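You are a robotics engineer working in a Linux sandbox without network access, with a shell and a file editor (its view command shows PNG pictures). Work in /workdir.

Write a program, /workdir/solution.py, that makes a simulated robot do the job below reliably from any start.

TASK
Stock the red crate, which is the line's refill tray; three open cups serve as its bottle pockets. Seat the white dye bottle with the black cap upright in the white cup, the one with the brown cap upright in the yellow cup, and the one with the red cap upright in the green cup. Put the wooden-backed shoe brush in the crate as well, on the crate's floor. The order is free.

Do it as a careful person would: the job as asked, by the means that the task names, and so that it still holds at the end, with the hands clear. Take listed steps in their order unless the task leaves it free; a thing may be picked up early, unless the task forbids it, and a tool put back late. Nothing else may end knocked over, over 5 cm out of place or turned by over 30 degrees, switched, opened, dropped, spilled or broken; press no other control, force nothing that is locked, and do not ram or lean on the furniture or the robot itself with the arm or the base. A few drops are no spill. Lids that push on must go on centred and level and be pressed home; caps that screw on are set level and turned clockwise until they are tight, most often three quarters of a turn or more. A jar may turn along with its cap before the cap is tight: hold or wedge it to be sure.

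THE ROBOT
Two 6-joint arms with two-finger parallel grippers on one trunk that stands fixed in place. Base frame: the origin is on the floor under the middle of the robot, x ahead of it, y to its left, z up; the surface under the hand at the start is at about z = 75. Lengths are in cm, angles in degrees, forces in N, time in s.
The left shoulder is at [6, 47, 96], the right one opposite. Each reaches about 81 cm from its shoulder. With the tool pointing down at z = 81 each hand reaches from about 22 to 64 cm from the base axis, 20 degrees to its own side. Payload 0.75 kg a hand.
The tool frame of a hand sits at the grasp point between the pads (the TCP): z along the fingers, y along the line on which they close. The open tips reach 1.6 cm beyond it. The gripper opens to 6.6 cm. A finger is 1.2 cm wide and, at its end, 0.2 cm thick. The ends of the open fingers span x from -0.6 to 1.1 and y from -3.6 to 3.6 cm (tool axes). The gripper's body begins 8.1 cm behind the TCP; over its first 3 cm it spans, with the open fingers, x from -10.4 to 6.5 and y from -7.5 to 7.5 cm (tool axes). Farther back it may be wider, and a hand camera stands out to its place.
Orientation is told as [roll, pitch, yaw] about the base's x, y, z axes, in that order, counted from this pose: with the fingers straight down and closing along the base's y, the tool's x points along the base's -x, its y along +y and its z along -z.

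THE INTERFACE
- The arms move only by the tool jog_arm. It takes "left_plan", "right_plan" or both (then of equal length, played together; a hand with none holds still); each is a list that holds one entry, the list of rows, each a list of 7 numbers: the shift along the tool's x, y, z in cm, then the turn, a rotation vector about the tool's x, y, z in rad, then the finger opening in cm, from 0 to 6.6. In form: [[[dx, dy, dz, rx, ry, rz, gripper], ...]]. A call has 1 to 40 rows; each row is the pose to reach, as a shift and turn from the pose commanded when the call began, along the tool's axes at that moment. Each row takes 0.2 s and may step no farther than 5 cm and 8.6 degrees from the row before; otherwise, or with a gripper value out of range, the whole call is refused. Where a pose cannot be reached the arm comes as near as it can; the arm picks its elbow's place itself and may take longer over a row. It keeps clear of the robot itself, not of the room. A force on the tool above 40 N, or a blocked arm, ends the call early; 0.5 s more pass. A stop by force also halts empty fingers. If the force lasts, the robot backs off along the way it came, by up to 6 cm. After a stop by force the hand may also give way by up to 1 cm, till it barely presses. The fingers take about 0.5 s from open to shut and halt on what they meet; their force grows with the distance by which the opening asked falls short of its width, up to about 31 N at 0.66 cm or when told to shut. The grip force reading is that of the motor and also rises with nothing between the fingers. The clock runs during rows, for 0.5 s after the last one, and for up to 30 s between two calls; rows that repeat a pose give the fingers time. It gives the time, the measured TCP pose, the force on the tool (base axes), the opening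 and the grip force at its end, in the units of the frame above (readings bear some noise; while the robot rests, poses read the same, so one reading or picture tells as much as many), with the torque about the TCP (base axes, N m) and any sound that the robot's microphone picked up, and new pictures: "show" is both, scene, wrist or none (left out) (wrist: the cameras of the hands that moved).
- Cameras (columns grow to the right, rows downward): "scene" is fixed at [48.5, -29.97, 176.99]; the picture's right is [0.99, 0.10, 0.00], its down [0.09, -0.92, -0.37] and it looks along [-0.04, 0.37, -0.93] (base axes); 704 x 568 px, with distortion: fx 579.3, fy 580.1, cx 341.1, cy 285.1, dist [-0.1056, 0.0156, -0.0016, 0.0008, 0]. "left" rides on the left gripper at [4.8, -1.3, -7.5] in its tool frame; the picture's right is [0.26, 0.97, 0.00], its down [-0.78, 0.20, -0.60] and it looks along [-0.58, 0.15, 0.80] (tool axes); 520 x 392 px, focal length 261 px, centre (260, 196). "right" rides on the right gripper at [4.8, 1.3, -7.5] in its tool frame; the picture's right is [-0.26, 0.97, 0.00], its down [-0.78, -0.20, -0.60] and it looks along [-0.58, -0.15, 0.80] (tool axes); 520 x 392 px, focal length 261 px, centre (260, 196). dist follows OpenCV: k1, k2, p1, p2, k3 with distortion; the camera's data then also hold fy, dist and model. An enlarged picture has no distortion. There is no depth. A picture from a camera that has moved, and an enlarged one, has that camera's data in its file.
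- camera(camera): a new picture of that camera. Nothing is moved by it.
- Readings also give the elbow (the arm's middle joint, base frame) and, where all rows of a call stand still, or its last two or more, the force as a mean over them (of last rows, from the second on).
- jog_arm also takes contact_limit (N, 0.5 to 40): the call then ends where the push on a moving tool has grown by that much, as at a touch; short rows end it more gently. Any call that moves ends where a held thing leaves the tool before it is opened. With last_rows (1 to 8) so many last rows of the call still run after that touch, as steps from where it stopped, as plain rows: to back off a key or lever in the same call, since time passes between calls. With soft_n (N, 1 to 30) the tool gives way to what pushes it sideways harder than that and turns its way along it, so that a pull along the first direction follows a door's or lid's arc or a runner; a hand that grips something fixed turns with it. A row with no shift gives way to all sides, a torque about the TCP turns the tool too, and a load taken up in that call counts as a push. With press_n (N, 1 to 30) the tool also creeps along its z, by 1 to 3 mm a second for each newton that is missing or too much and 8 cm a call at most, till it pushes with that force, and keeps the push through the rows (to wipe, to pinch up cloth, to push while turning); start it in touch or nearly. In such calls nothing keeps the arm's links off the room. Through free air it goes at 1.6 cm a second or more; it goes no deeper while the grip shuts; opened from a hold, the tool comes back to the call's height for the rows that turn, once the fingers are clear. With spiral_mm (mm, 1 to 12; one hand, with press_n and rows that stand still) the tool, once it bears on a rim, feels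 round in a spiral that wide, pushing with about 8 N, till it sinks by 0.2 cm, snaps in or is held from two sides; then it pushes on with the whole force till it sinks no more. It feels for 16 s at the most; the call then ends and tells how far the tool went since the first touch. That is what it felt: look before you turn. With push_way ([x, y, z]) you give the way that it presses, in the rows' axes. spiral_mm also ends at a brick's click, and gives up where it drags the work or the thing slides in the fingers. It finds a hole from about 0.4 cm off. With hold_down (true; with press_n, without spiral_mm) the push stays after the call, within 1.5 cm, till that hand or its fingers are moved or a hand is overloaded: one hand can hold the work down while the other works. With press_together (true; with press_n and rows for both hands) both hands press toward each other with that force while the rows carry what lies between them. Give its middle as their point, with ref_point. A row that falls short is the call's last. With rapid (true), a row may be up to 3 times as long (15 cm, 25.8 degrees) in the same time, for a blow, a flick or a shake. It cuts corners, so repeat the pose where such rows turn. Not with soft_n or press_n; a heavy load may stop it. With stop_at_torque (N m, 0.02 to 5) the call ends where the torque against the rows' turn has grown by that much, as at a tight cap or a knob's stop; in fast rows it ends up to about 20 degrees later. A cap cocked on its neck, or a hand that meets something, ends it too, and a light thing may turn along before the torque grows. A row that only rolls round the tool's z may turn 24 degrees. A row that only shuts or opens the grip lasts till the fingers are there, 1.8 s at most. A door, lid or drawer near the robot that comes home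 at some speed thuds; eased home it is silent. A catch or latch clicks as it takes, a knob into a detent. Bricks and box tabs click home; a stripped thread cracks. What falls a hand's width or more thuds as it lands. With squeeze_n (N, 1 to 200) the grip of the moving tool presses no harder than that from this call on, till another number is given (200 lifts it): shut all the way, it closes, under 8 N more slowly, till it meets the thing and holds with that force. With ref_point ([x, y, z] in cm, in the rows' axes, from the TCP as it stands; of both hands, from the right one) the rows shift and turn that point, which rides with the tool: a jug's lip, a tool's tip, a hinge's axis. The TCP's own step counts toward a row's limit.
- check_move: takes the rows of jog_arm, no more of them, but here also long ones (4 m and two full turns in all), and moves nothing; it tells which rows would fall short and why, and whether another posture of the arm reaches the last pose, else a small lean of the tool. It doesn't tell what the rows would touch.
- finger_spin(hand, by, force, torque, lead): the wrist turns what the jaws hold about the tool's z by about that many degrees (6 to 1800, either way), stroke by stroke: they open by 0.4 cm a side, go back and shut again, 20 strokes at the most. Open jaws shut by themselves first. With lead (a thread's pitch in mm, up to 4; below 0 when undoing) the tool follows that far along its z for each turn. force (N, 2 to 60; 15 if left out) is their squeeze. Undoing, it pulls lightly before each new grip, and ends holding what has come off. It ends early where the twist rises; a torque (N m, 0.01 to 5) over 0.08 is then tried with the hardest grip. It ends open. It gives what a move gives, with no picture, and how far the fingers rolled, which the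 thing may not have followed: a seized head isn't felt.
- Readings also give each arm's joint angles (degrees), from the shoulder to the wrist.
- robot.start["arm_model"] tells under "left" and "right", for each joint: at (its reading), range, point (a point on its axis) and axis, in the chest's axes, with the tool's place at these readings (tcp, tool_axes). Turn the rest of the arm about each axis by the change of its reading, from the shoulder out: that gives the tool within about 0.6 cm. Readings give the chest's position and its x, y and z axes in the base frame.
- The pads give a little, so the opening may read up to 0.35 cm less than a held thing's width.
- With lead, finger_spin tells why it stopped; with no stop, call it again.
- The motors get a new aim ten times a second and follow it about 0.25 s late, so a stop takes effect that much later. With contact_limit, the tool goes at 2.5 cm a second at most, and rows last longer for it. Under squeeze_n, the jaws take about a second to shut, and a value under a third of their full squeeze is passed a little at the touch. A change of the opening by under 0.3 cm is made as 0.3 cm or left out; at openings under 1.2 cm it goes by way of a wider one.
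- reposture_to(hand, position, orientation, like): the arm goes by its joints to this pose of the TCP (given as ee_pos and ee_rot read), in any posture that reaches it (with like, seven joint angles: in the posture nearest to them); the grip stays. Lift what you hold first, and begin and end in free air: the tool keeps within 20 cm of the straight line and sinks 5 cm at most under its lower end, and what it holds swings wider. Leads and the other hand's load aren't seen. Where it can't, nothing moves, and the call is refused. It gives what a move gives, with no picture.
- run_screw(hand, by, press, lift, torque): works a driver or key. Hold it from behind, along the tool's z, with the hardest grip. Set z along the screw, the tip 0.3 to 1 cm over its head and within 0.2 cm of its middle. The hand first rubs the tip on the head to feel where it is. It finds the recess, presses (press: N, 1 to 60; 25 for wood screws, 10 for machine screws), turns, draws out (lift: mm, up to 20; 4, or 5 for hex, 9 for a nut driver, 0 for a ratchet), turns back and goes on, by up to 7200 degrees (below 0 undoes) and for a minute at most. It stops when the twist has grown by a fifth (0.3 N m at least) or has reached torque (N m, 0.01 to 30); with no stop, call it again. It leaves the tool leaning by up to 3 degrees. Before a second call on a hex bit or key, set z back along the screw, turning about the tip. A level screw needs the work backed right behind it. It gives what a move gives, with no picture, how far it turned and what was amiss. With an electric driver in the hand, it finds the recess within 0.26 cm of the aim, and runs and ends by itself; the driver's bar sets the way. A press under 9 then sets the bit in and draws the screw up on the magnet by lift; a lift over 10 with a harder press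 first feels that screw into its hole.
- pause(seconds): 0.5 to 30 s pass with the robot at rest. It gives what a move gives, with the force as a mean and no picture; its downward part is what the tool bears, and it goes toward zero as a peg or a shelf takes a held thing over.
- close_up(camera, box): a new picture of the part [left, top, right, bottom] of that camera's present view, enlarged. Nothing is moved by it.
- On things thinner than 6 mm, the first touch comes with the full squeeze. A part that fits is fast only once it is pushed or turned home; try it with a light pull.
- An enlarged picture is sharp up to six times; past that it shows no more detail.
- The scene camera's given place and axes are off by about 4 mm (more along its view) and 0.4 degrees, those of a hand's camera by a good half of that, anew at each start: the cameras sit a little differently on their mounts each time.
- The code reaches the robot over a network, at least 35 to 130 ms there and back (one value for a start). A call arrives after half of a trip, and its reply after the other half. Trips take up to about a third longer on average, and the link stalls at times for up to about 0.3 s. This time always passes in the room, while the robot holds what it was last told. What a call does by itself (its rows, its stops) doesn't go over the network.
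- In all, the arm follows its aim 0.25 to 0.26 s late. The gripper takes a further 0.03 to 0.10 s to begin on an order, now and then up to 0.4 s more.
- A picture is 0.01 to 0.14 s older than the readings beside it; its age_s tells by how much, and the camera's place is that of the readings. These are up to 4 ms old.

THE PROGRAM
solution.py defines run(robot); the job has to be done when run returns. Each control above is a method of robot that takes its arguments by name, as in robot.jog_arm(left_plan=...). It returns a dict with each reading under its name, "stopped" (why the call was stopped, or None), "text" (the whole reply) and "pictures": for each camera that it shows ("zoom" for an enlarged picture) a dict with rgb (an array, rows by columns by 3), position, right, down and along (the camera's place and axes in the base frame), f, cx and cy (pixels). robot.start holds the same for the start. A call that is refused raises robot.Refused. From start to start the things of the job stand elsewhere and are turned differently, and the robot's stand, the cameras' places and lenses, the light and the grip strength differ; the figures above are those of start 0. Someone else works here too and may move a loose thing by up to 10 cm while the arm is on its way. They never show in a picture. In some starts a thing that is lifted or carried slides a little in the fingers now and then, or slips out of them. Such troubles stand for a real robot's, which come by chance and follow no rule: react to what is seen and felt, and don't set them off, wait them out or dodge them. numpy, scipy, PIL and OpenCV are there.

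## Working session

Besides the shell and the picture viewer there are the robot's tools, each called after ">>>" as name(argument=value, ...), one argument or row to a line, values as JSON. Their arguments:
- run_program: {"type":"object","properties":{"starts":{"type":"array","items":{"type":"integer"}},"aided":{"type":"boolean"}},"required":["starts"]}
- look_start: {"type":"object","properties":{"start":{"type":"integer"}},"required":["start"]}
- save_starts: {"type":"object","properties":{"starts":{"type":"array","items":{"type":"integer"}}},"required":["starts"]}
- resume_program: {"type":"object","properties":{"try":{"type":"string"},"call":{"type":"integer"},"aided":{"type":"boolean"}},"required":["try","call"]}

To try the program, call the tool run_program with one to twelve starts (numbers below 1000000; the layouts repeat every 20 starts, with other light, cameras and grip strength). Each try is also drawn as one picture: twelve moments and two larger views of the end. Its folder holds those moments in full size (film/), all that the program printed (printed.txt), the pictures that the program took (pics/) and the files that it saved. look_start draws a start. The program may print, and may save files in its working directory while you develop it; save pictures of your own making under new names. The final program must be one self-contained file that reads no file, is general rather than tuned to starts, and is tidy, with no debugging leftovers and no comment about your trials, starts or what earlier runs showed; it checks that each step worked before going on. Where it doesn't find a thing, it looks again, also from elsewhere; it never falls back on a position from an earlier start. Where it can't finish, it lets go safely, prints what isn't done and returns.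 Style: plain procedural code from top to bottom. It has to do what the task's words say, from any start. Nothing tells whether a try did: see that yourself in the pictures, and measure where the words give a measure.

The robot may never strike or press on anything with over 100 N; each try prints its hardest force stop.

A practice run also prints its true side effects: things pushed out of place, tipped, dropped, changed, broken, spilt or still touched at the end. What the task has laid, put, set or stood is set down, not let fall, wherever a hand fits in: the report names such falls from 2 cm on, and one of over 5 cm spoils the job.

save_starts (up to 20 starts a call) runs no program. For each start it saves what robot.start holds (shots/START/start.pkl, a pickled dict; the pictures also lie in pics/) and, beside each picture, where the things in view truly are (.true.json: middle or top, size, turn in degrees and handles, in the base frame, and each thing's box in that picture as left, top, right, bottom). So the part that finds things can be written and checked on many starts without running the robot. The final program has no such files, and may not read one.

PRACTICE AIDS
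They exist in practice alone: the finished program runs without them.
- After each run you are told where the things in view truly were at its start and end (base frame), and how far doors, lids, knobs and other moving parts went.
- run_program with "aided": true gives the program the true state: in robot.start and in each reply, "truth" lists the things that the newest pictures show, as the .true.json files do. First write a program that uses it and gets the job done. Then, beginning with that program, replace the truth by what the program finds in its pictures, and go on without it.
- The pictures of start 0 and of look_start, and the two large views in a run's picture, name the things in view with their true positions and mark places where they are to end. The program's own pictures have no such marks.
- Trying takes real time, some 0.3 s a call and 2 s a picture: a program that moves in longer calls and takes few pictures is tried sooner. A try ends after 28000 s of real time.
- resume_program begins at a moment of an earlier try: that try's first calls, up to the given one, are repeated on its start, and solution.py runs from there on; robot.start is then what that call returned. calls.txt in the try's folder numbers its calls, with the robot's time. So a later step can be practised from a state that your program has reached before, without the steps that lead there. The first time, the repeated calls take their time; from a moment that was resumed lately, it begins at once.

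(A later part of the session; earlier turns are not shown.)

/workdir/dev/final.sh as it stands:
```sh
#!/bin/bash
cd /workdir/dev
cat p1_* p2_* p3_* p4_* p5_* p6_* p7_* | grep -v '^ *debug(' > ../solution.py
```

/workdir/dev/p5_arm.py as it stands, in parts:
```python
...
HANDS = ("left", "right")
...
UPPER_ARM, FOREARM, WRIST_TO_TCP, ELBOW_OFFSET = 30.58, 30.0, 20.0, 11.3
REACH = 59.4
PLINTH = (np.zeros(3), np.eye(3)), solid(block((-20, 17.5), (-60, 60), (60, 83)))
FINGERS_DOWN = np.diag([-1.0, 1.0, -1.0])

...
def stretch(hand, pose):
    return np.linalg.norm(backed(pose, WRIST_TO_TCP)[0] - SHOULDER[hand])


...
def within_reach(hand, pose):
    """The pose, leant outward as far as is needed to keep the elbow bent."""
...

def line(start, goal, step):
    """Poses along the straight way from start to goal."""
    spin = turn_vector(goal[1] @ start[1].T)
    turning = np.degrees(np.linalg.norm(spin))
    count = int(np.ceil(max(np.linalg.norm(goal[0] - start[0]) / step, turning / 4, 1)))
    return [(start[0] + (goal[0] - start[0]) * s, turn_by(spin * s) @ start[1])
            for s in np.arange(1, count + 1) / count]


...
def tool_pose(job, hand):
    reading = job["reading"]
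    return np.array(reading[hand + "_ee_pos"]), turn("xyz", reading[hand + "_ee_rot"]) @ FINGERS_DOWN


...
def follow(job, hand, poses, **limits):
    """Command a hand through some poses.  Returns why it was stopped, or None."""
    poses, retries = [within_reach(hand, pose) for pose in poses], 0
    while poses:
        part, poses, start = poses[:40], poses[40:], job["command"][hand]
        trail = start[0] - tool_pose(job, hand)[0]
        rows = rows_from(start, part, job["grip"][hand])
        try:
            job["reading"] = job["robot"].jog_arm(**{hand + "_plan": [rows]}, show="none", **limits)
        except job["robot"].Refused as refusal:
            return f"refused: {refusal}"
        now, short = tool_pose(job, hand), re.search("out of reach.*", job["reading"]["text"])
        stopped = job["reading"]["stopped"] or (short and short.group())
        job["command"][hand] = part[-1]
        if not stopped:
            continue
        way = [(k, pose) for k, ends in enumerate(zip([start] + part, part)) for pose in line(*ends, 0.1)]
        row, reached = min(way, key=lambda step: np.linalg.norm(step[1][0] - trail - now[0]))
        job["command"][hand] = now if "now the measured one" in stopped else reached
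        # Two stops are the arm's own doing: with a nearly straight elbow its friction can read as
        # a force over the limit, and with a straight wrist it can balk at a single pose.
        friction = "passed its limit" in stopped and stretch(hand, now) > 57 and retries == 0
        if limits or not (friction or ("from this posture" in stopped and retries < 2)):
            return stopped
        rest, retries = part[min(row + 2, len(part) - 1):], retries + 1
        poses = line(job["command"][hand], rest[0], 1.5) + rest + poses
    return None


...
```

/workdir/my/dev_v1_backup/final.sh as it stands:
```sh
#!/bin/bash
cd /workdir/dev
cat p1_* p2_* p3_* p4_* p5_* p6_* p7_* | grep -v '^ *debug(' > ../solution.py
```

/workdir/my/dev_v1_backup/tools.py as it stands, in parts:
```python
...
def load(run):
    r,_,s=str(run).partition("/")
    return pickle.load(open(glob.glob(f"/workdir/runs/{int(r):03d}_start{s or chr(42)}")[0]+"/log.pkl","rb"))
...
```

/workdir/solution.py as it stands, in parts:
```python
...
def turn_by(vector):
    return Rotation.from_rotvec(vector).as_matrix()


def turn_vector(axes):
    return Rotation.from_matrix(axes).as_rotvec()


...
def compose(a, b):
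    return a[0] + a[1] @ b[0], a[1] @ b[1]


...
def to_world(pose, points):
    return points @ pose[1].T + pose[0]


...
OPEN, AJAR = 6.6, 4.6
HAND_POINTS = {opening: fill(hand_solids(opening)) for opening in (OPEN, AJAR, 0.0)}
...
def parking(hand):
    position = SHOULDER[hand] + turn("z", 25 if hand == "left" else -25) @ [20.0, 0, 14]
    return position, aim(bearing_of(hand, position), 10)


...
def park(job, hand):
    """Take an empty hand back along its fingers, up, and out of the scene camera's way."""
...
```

```bash
cd /workdir && python3 - <<'E'
p='/workdir/dev/p5_arm.py'
s=open(p).read()
s=s.replace('''def line(start, goal, step):
    """Poses along the straight way from start to goal."""''','''def line(start, goal, step, turn_step=4):
    """Poses along the straight way from start to goal."""''')
s=s.replace('''/ step, turning / 4, 1)))''','''/ step, turning / turn_step, 1)))''')
s=s.replace('''    poses, retries = [within_reach(hand, pose) for pose in poses], 0
    while poses:''','''    poses = [job["command"][hand]] + [within_reach(hand, pose) for pose in poses]
    poses, retries = [pose for ends in zip(poses, poses[1:]) for pose in line(*ends, *LONGEST_ROW)], 0
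    while poses:''')
s=s.replace('''REACH = 59.4
''','''REACH = 59.4
LONGEST_ROW = (4.8, 8.0)
''')
open(p,'w').write(s)
E
bash dev/final.sh; diff my/final_v4.py solution.py
cat > my/park2.py <<'E'
exec(open('/workdir/solution.py').read())
import glob,pickle,collections
class Fake:
    class Refused(Exception): pass
    def __init__(s,poses): s.p=dict(poses); s.refused=0; s.calls=0; s.low=999; s.gap=999; s.turn=0
    def reading(s):
        r={'text':'','stopped':None}
        for h,(p,R) in s.p.items():
            r[h+'_ee_pos']=p; r[h+'_ee_rot']=Rotation.from_matrix(R@FINGERS_DOWN).as_euler('xyz',degrees=True)
        return r
    def jog_arm(s,show=None,**k):
        h='left' if 'left_plan' in k else 'right'; rows=np.array(k[h+'_plan'][0]); s.calls+=1
        P=[s.p[h]]+[compose(s.p[h],(r[:3],turn_by(r[3:6]))) for r in rows]
        for a,b in zip(P,P[1:]):
            t=np.degrees(np.linalg.norm(turn_vector(b[1]@a[1].T))); s.turn=max(s.turn,t)
            if np.linalg.norm(b[0]-a[0])>5 or t>8.6: s.refused+=1; raise s.Refused('step')
        s.low=min(s.low,min(to_world(p,HAND_POINTS[OPEN])[:,2].min() for p in P[1:]))
        s.p[h]=P[-1]; return s.reading()
def trial(poses):
    rb=Fake(poses); job={'robot':rb,'reading':rb.reading(),'grip':dict.fromkeys(HANDS,OPEN),'things':{},'command':dict(poses)}
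    for h in HANDS: park(job,h)
    return all(np.linalg.norm(rb.p[h][0]-parking(h)[0])<4 for h in HANDS),rb
for f in sorted(glob.glob('/workdir/shots/*/start.pkl')):
    j={'reading':pickle.load(open(f,'rb'))}
    ok,rb=trial({h:tool_pose(j,h) for h in HANDS})
    if not ok or rb.refused or rb.turn>6: print(f,ok,rb.refused,rb.calls,round(rb.turn,1),round(rb.low,1))
rng=np.random.default_rng(0); c=collections.Counter(); low=999
for k in range(500):
    while True:
        P={'left':(rng.uniform([22,2,101],[45,44,119]),FINGERS_DOWN),'right':(rng.uniform([22,-44,101],[45,2,119]),FINGERS_DOWN)}
        if k%2: P['right'][0][1]=rng.uniform(-8,2)
        if all(stretch(h,P[h])<60.6 for h in HANDS) and P['left'][0][1]-P['right'][0][1]>18: break
    ok,rb=trial(P); c[ok,rb.refused,rb.calls]+=1; low=min(low,rb.low)
    if not ok: print('FAIL',P['left'][0].round(1),P['right'][0].round(1))
print(c,low)
E
time python3 my/park2.py
```

```text
607a608
> LONGEST_ROW = (4.8, 8.0)
710c711
< def line(start, goal, step):
---
> def line(start, goal, step, turn_step=4):
714c715
<     count = int(np.ceil(max(np.linalg.norm(goal[0] - start[0]) / step, turning / 4, 1)))
---
>     count = int(np.ceil(max(np.linalg.norm(goal[0] - start[0]) / step, turning / turn_step, 1)))
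757c758,759
<     poses, retries = [within_reach(hand, pose) for pose in poses], 0
---
>     poses = [job["command"][hand]] + [within_reach(hand, pose) for pose in poses]
>     poses, retries = [pose for ends in zip(poses, poses[1:]) for pose in line(*ends, *LONGEST_ROW)], 0
/workdir/shots/13/start.pkl True 0 2 6.8 106.3
/workdir/shots/5/start.pkl True 0 2 7.6 102.3
Counter({(True, 0, 2): 500}) 99.3708917370433
real	0m21.834s
user	0m21.392s
sys	0m0.085s
```

View /workdir/runs/038_start156/film.png

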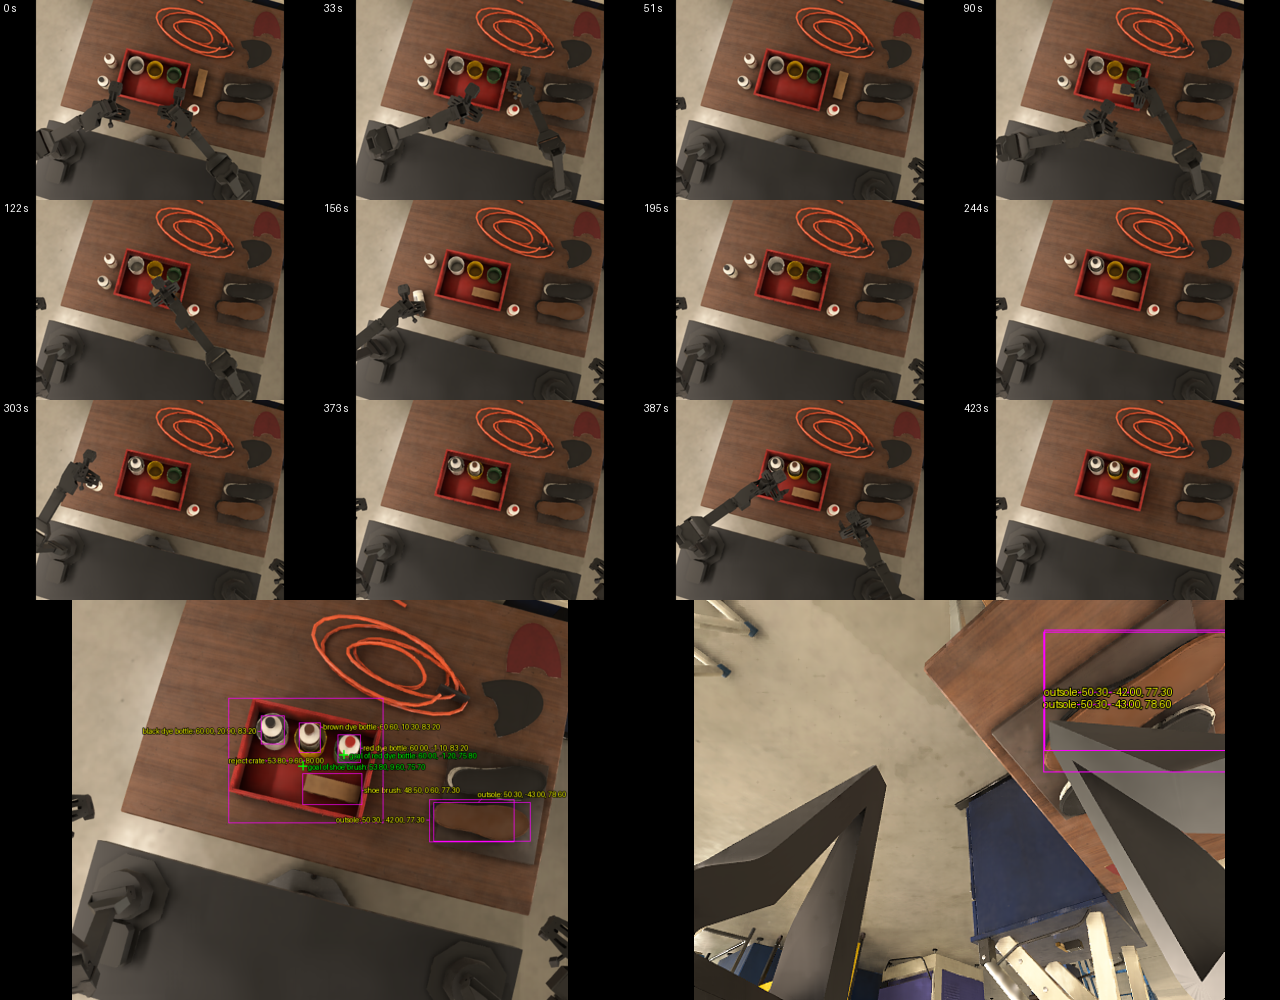

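View /workdir/runs/038_start128/film.png

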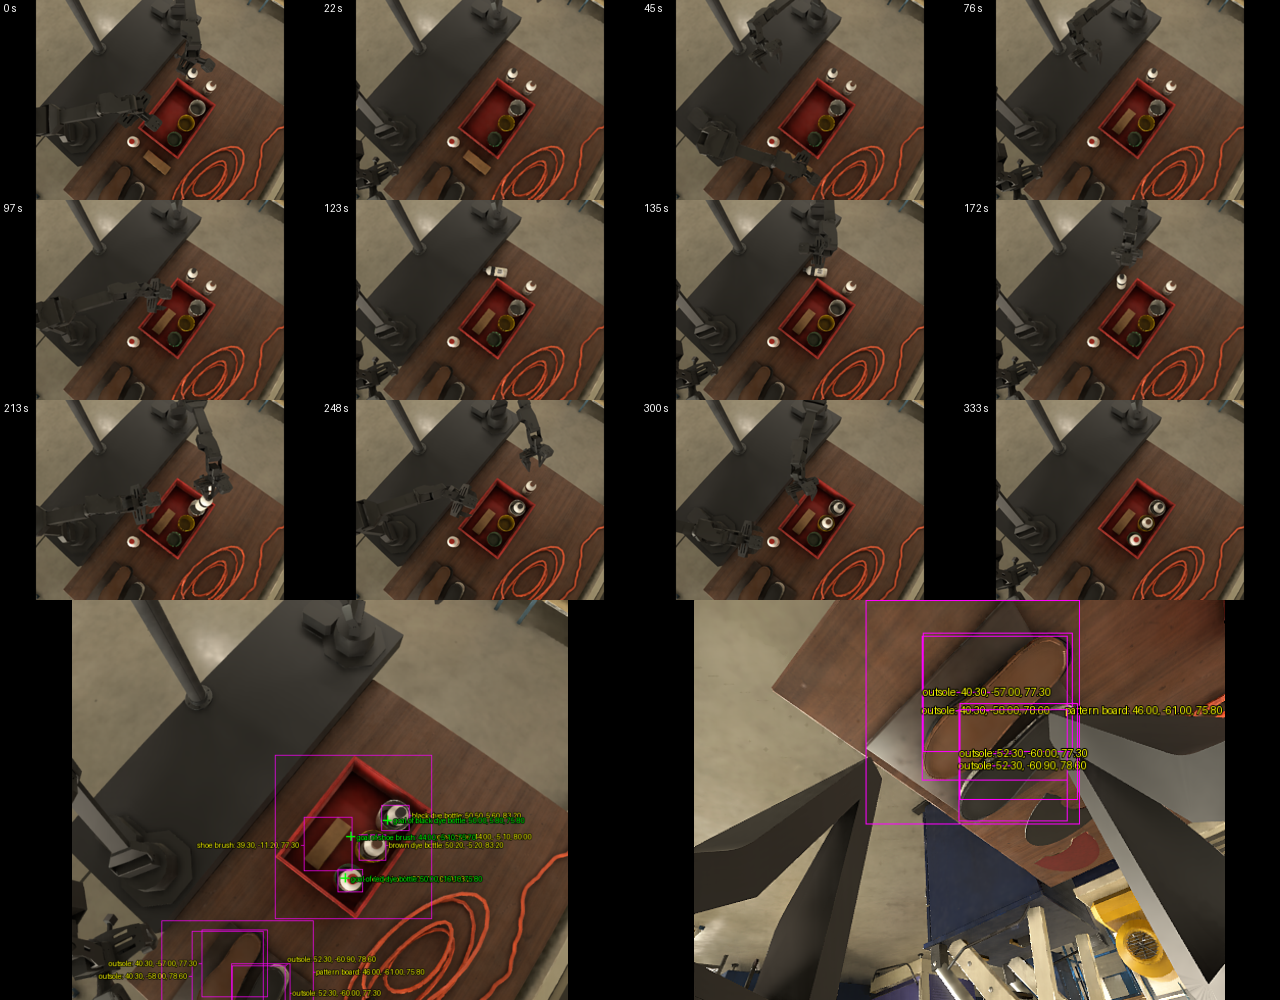

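```bash
cd /workdir && cp solution.py my/final_v5.py && cat > my/strip.py <<'E'
import sys,glob,cv2,numpy as np
run,lo,hi=sys.argv[1],int(sys.argv[2]),int(sys.argv[3]); out=sys.argv[4]
fs=[f for f in sorted(glob.glob(f'/workdir/runs/{run}/pics/*.png')) if lo<=int(f.split('/')[-1][:3])<=hi]
ims=[]
for f in fs:
    im=cv2.resize(cv2.imread(f),(260,200),interpolation=cv2.INTER_AREA); cv2.putText(im,f.split('/')[-1][:-4],(3,14),0,0.45,(0,255,255),1); ims.append(im)
while len(ims)%6: ims.append(np.zeros_like(ims[0]))
cv2.imwrite(out,np.vstack([np.hstack(ims[i:i+6]) for i in range(0,len(ims),6)]))
E
for s in 128 156 129 151 121 146 120; do echo "== $s: $(ls runs/038_start$s/pics | grep png | sed 's/.png//;s/_scene/S/;s/_left/L/;s/_right/R/' | tr '\n' ' ')"; done
python3 my/strip.py 038_start128 70 150 my/s128.png; python3 my/strip.py 038_start156 1 215 my/s156.png
```

```text
== 128: 000L 000R 000S 005S 010L 012S 014R 016R 018R 021R 025R 029L 031L 034L 036L 038L 047S 052R 054S 056L 058L 060L 063L 071S 076S 078L 080L 082L 084L 091L 101S 104R 107R 109R 111S 113L 115L 117L 119L 122L 125R 127R 129R 131R 133R 139S 142R 145S 147L 149L 151L 153L 156L 159R 161R 163R 165R 167R 173S 176L 178S 180R 182R 184R 187R 189L 191L 194L 196L 198L 204S 
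== 156: 000L 000R 000S 005S 009L 011S 013R 015R 018R 020R 030S 035L 037S 039R 041R 044R 046R 048R 052R 055L 057L 059L 061L 064L 066L 074S 078R 080S 082L 084L 086L 088L 096S 100S 102L 104L 106L 108L 115L 125S 128R 131S 133L 135L 137L 139L 142L 145R 147R 149R 151R 153R 159S 162R 165S 167L 169L 171L 173L 180S 183S 185L 187L 189L 191L 193L 199L 208S 211R 213S 215L 217L 219L 221L 224L 227R 229R 231R 233R 235R 241S 244L 246S 248R 250R 252R 254R 257R 259L 261L 263L 265L 268L 270L 275S 
== 129: 000L 000R 000S 004S 008L 011S 013R 015R 021S 026L 028S 030R 032R 035R 037R 047S 051L 053S 055R 057R 059R 062R 071S 075L 078R 081R 083R 085R 087R 089R 091R 093R 096R 099R 102L 104L 106L 108L 110L 117S 120R 123S 125L 127L 129L 132L 135R 137R 139R 141R 143R 149S 152R 155S 157L 159L 161L 163L 166L 169R 171R 173R 175R 177R 183S 186L 188S 190R 192R 194R 196R 199R 201L 203L 206L 208L 210L 216S 
== 151: 000L 000R 000S 005S 010L 012S 014R 016R 019R 021R 025R 028L 030L 032L 034L 037L 039L 047S 052R 054S 056L 058L 060L 063L 072S 076R 079S 081L 083L 085L 087L 096S 100R 103L 105L 107L 110L 113L 115R 118R 120R 122R 124R 130S 133R 136S 138L 140L 142L 144L 148L 150R 152R 154R 156R 159R 165S 168L 171S 173R 175R 177R 179R 182R 185L 187L 189L 191L 193L 199S 
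== 121: 000L 000R 000S 004S 008L 011S 013R 015R 021S 026L 028S 030R 032R 035R 037R 041R 045L 047L 050L 052L 054L 063S 067R 070S 072L 074L 076L 078L 080L 083L 086L 089R 091R 093R 095R 097R 100R 102R 108S 112R 114S 116L 118L 120L 122L 126L 128R 130R 132R 135R 137R 143S 146L 149S 151R 153R 155R 157R 160R 163L 165L 167L 169L 171L 177S 
== 146: 000L 000R 000S 005S 010L 012S 014R 016R 022S 027L 029S 031R 033R 035R 038R 040R 044R 048L 050L 052L 055L 057L 066S 070R 073S 075L 077L 079L 081L 083L 086L 089L 092R 094R 096R 098R 100R 107S 111R 113S 115L 117L 119L 121L 125L 127R 129R 131R 134R 136R 142S 145L 148S 150R 152R 154R 156R 159R 162L 164L 166L 168L 170L 176S 
== 120: 000L 000R 000S 005S 009L 011S 013R 015R 021S 025L 027S 029R 031R 034R 036R 038R 040R 042R 046R 049L 051L 053L 056L 058L 066S 070R 072S 074L 076L 078L 080L 084L 086R 089R 091R 093R 095R 102S 106R 108S 110L 112L 114L 116L 120L 122R 124R 127R 129R 131R 137S 138S 141L 143S 145R 147R 149R 151R 154R 157L 159L 161L 163L 165L 171S 172S 
```

View /workdir/my/s156.png

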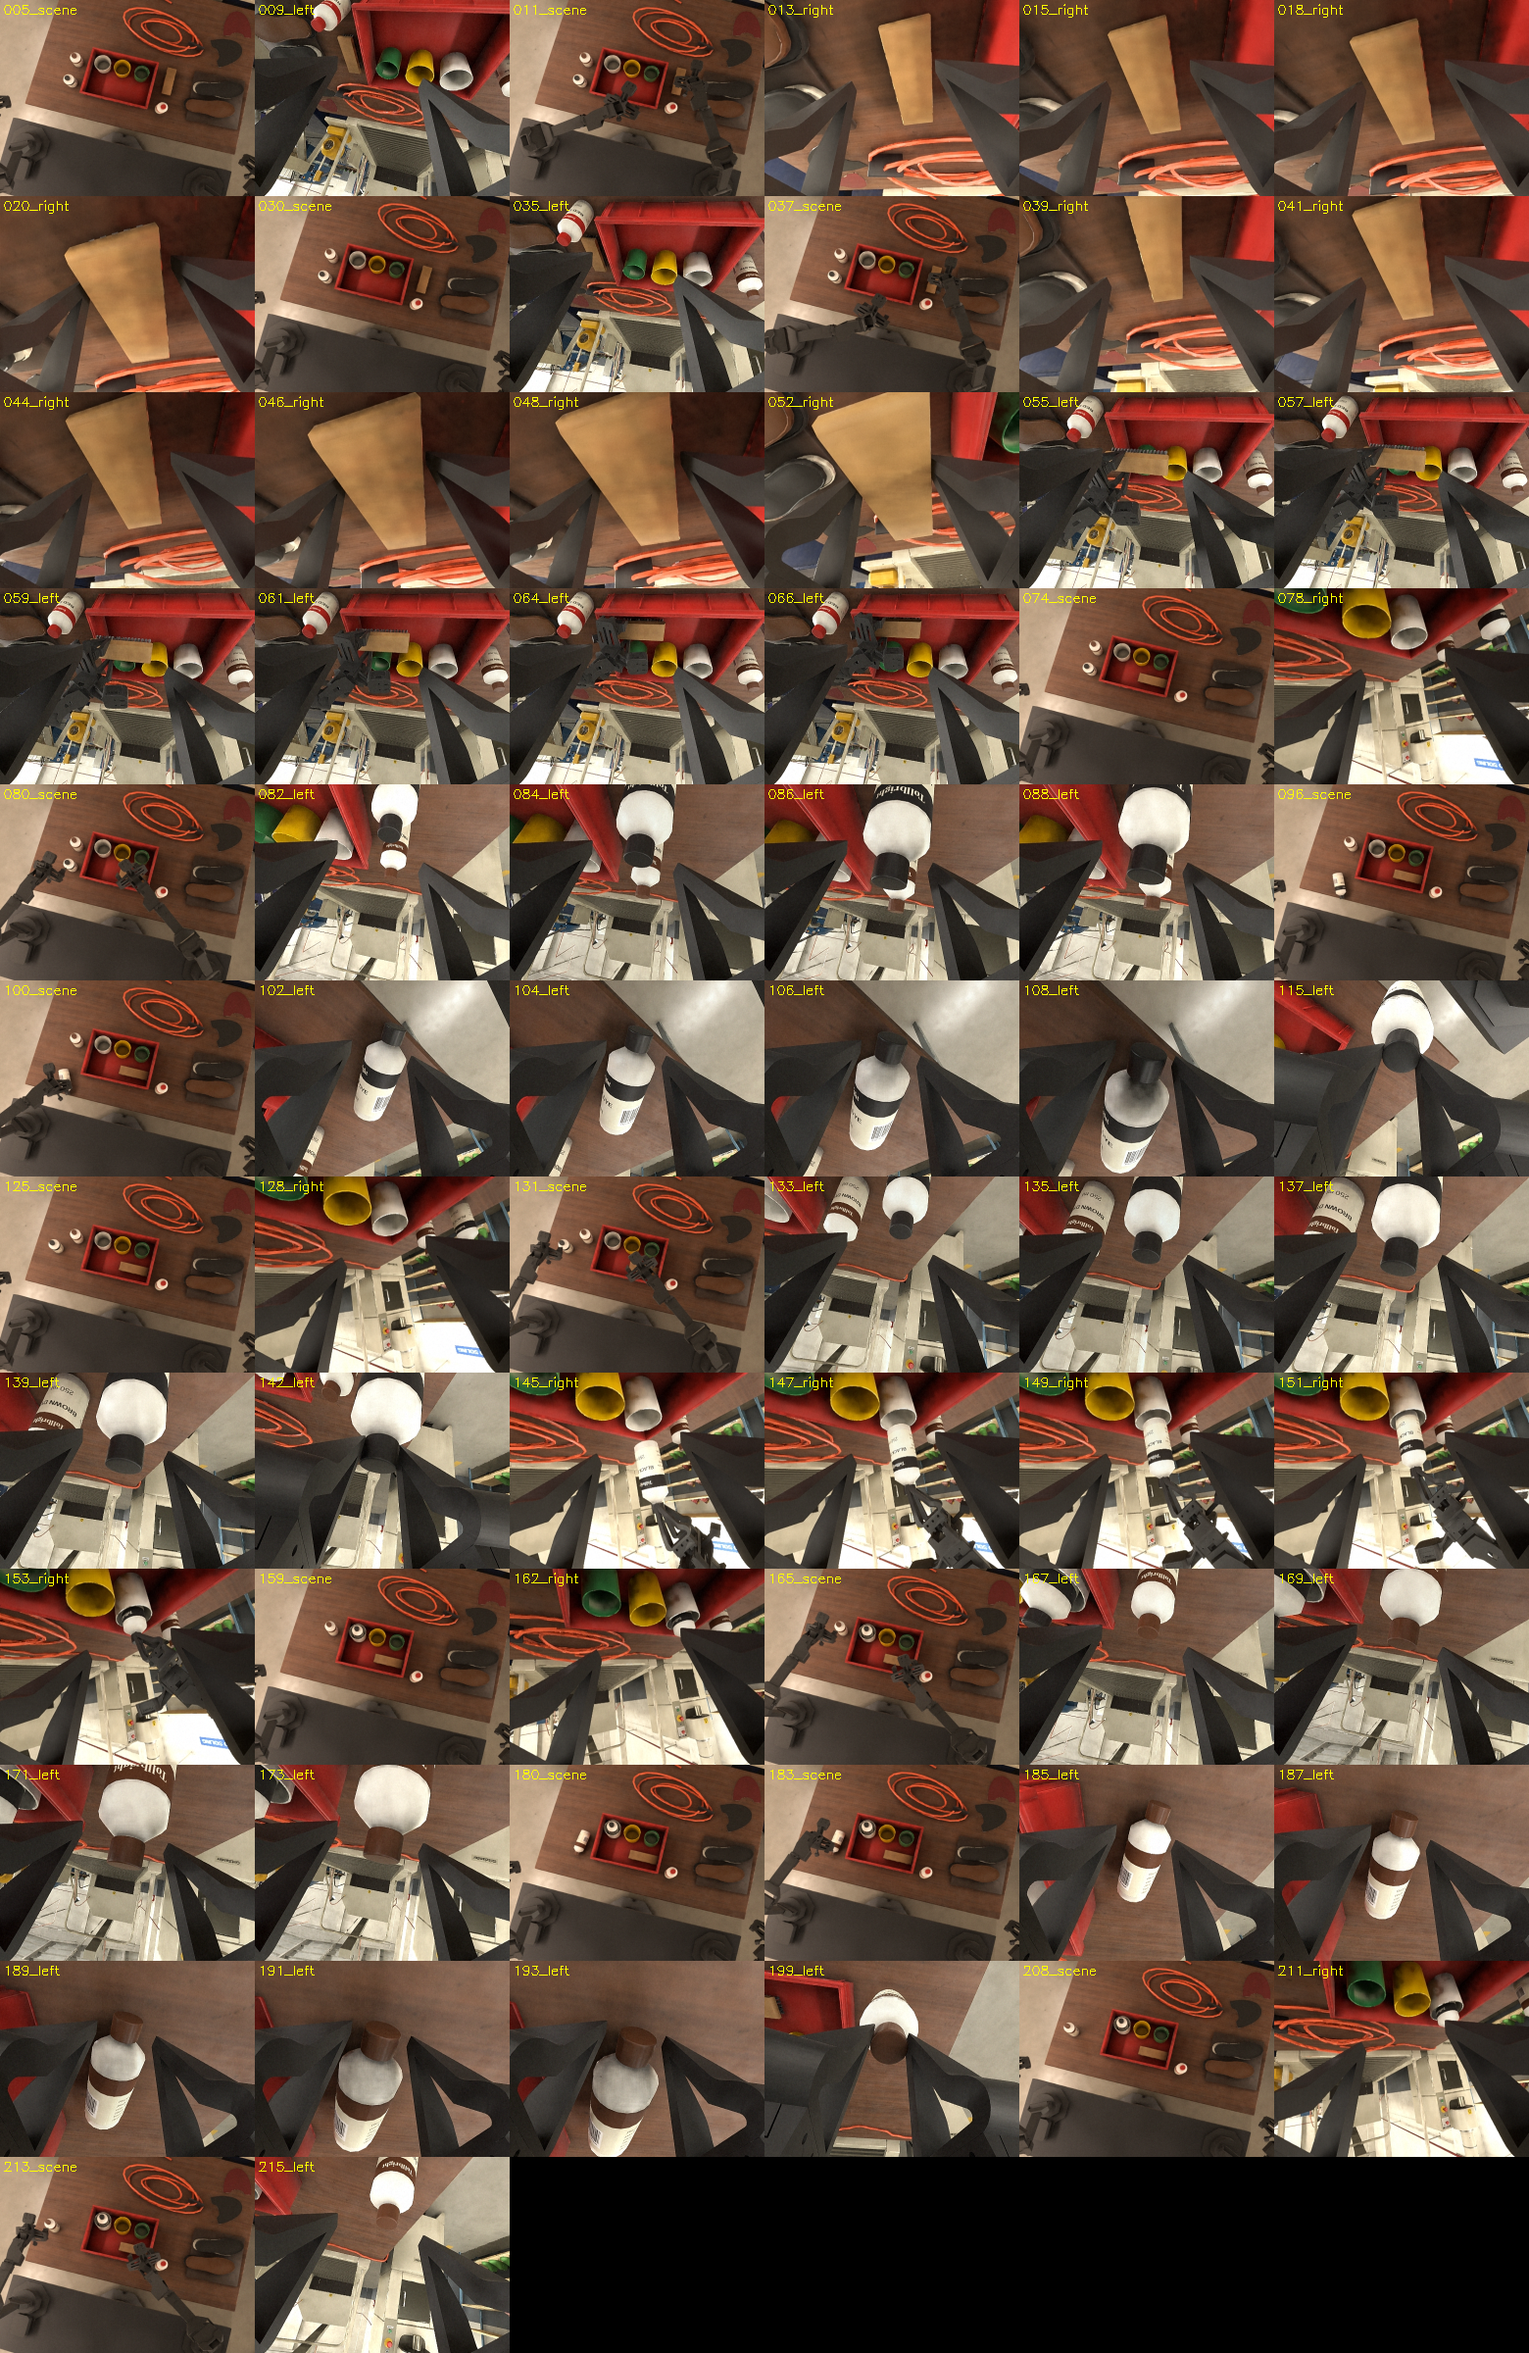

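```bash
cd /workdir && python3 my/strip.py 038_start128 47 101 my/s128.png; sed -n 36,62p runs/038_start128/calls.txt | tr '\n' ';'; echo; sed -n 16,28p runs/038_start156/calls.txt | tr '\n' ';'; echo; sed -n 66,86p runs/038_start156/calls.txt | tr '\n' ';'
```

```text
36 84.0 s camera;37 90.7 s check_move;38 97.1 s jog_arm;39 97.2 s camera;40 101.8 s jog_arm;41 101.9 s camera;42 103.3 s jog_arm;43 103.4 s camera;44 104.8 s jog_arm;45 104.9 s camera;46 106.2 s jog_arm;47 106.2 s camera;48 107.3 s jog_arm;49 107.4 s camera;50 108.7 s jog_arm;51 112.0 s jog_arm;52 113.4 s jog_arm;53 117.6 s jog_arm;54 123.0 s jog_arm;55 123.2 s camera;56 126.4 s check_move;57 126.6 s check_move;58 134.6 s jog_arm;59 134.7 s camera;60 137.1 s jog_arm;61 137.2 s camera;62 138.5 s jog_arm;
16 34.1 s camera;17 35.4 s jog_arm;18 38.1 s jog_arm;19 39.5 s jog_arm;20 41.6 s jog_arm;21 46.0 s jog_arm;22 51.4 s jog_arm;23 51.5 s camera;24 59.0 s check_move;25 66.1 s jog_arm;26 66.2 s camera;27 70.7 s jog_arm;28 70.7 s camera;
66 129.2 s jog_arm;67 129.2 s camera;68 130.5 s jog_arm;69 130.5 s camera;70 131.6 s jog_arm;71 131.6 s camera;72 133.3 s jog_arm;73 137.0 s jog_arm;74 138.4 s jog_arm;75 141.6 s jog_arm;76 147.2 s jog_arm;77 147.2 s camera;78 150.5 s check_move;79 156.1 s jog_arm;80 156.1 s camera;81 158.4 s jog_arm;82 158.4 s camera;83 159.7 s jog_arm;84 159.8 s camera;85 161.0 s jog_arm;86 161.0 s camera;
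```

View /workdir/my/s128.png

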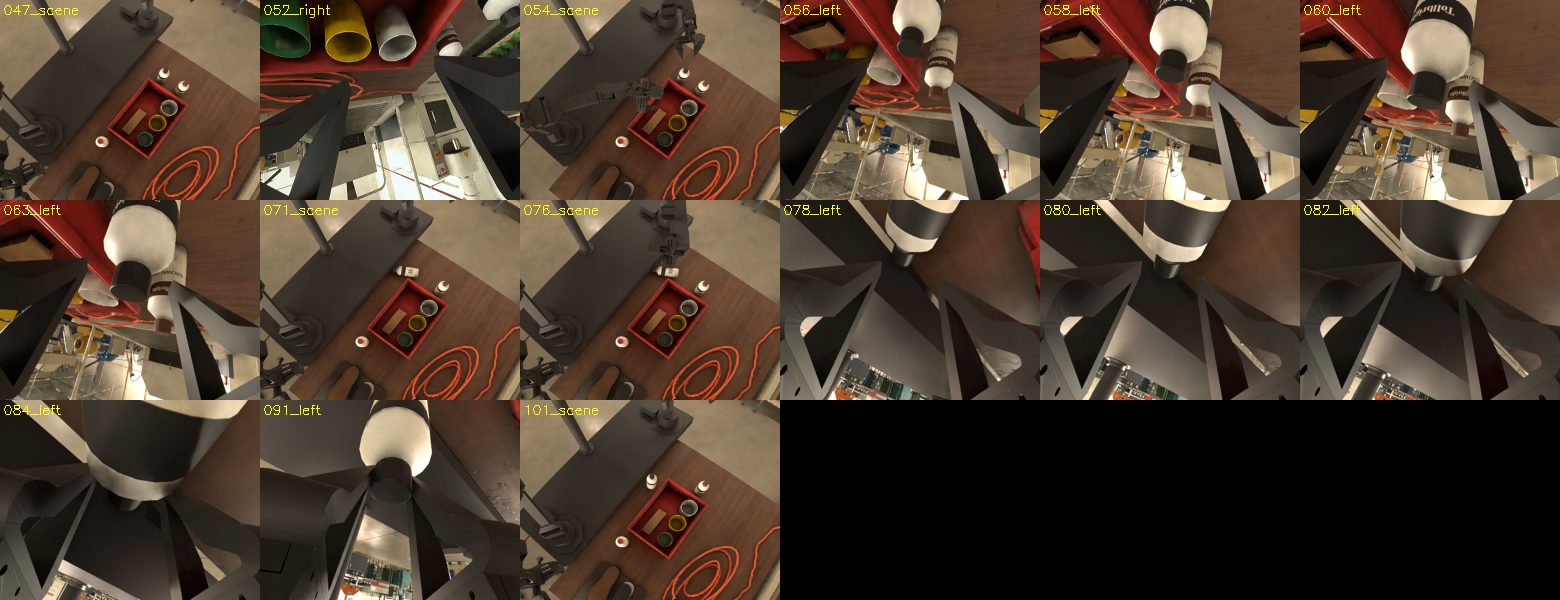

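```bash
cd /workdir && cmp solution.py my/final_v5.py && python3 -m py_compile solution.py && ls runs | grep -E "start(213|163|164|165|169|170|172|175|176|177|178)$"; grep -cE "debug|truth|pickle" solution.py
```

```text
0
```

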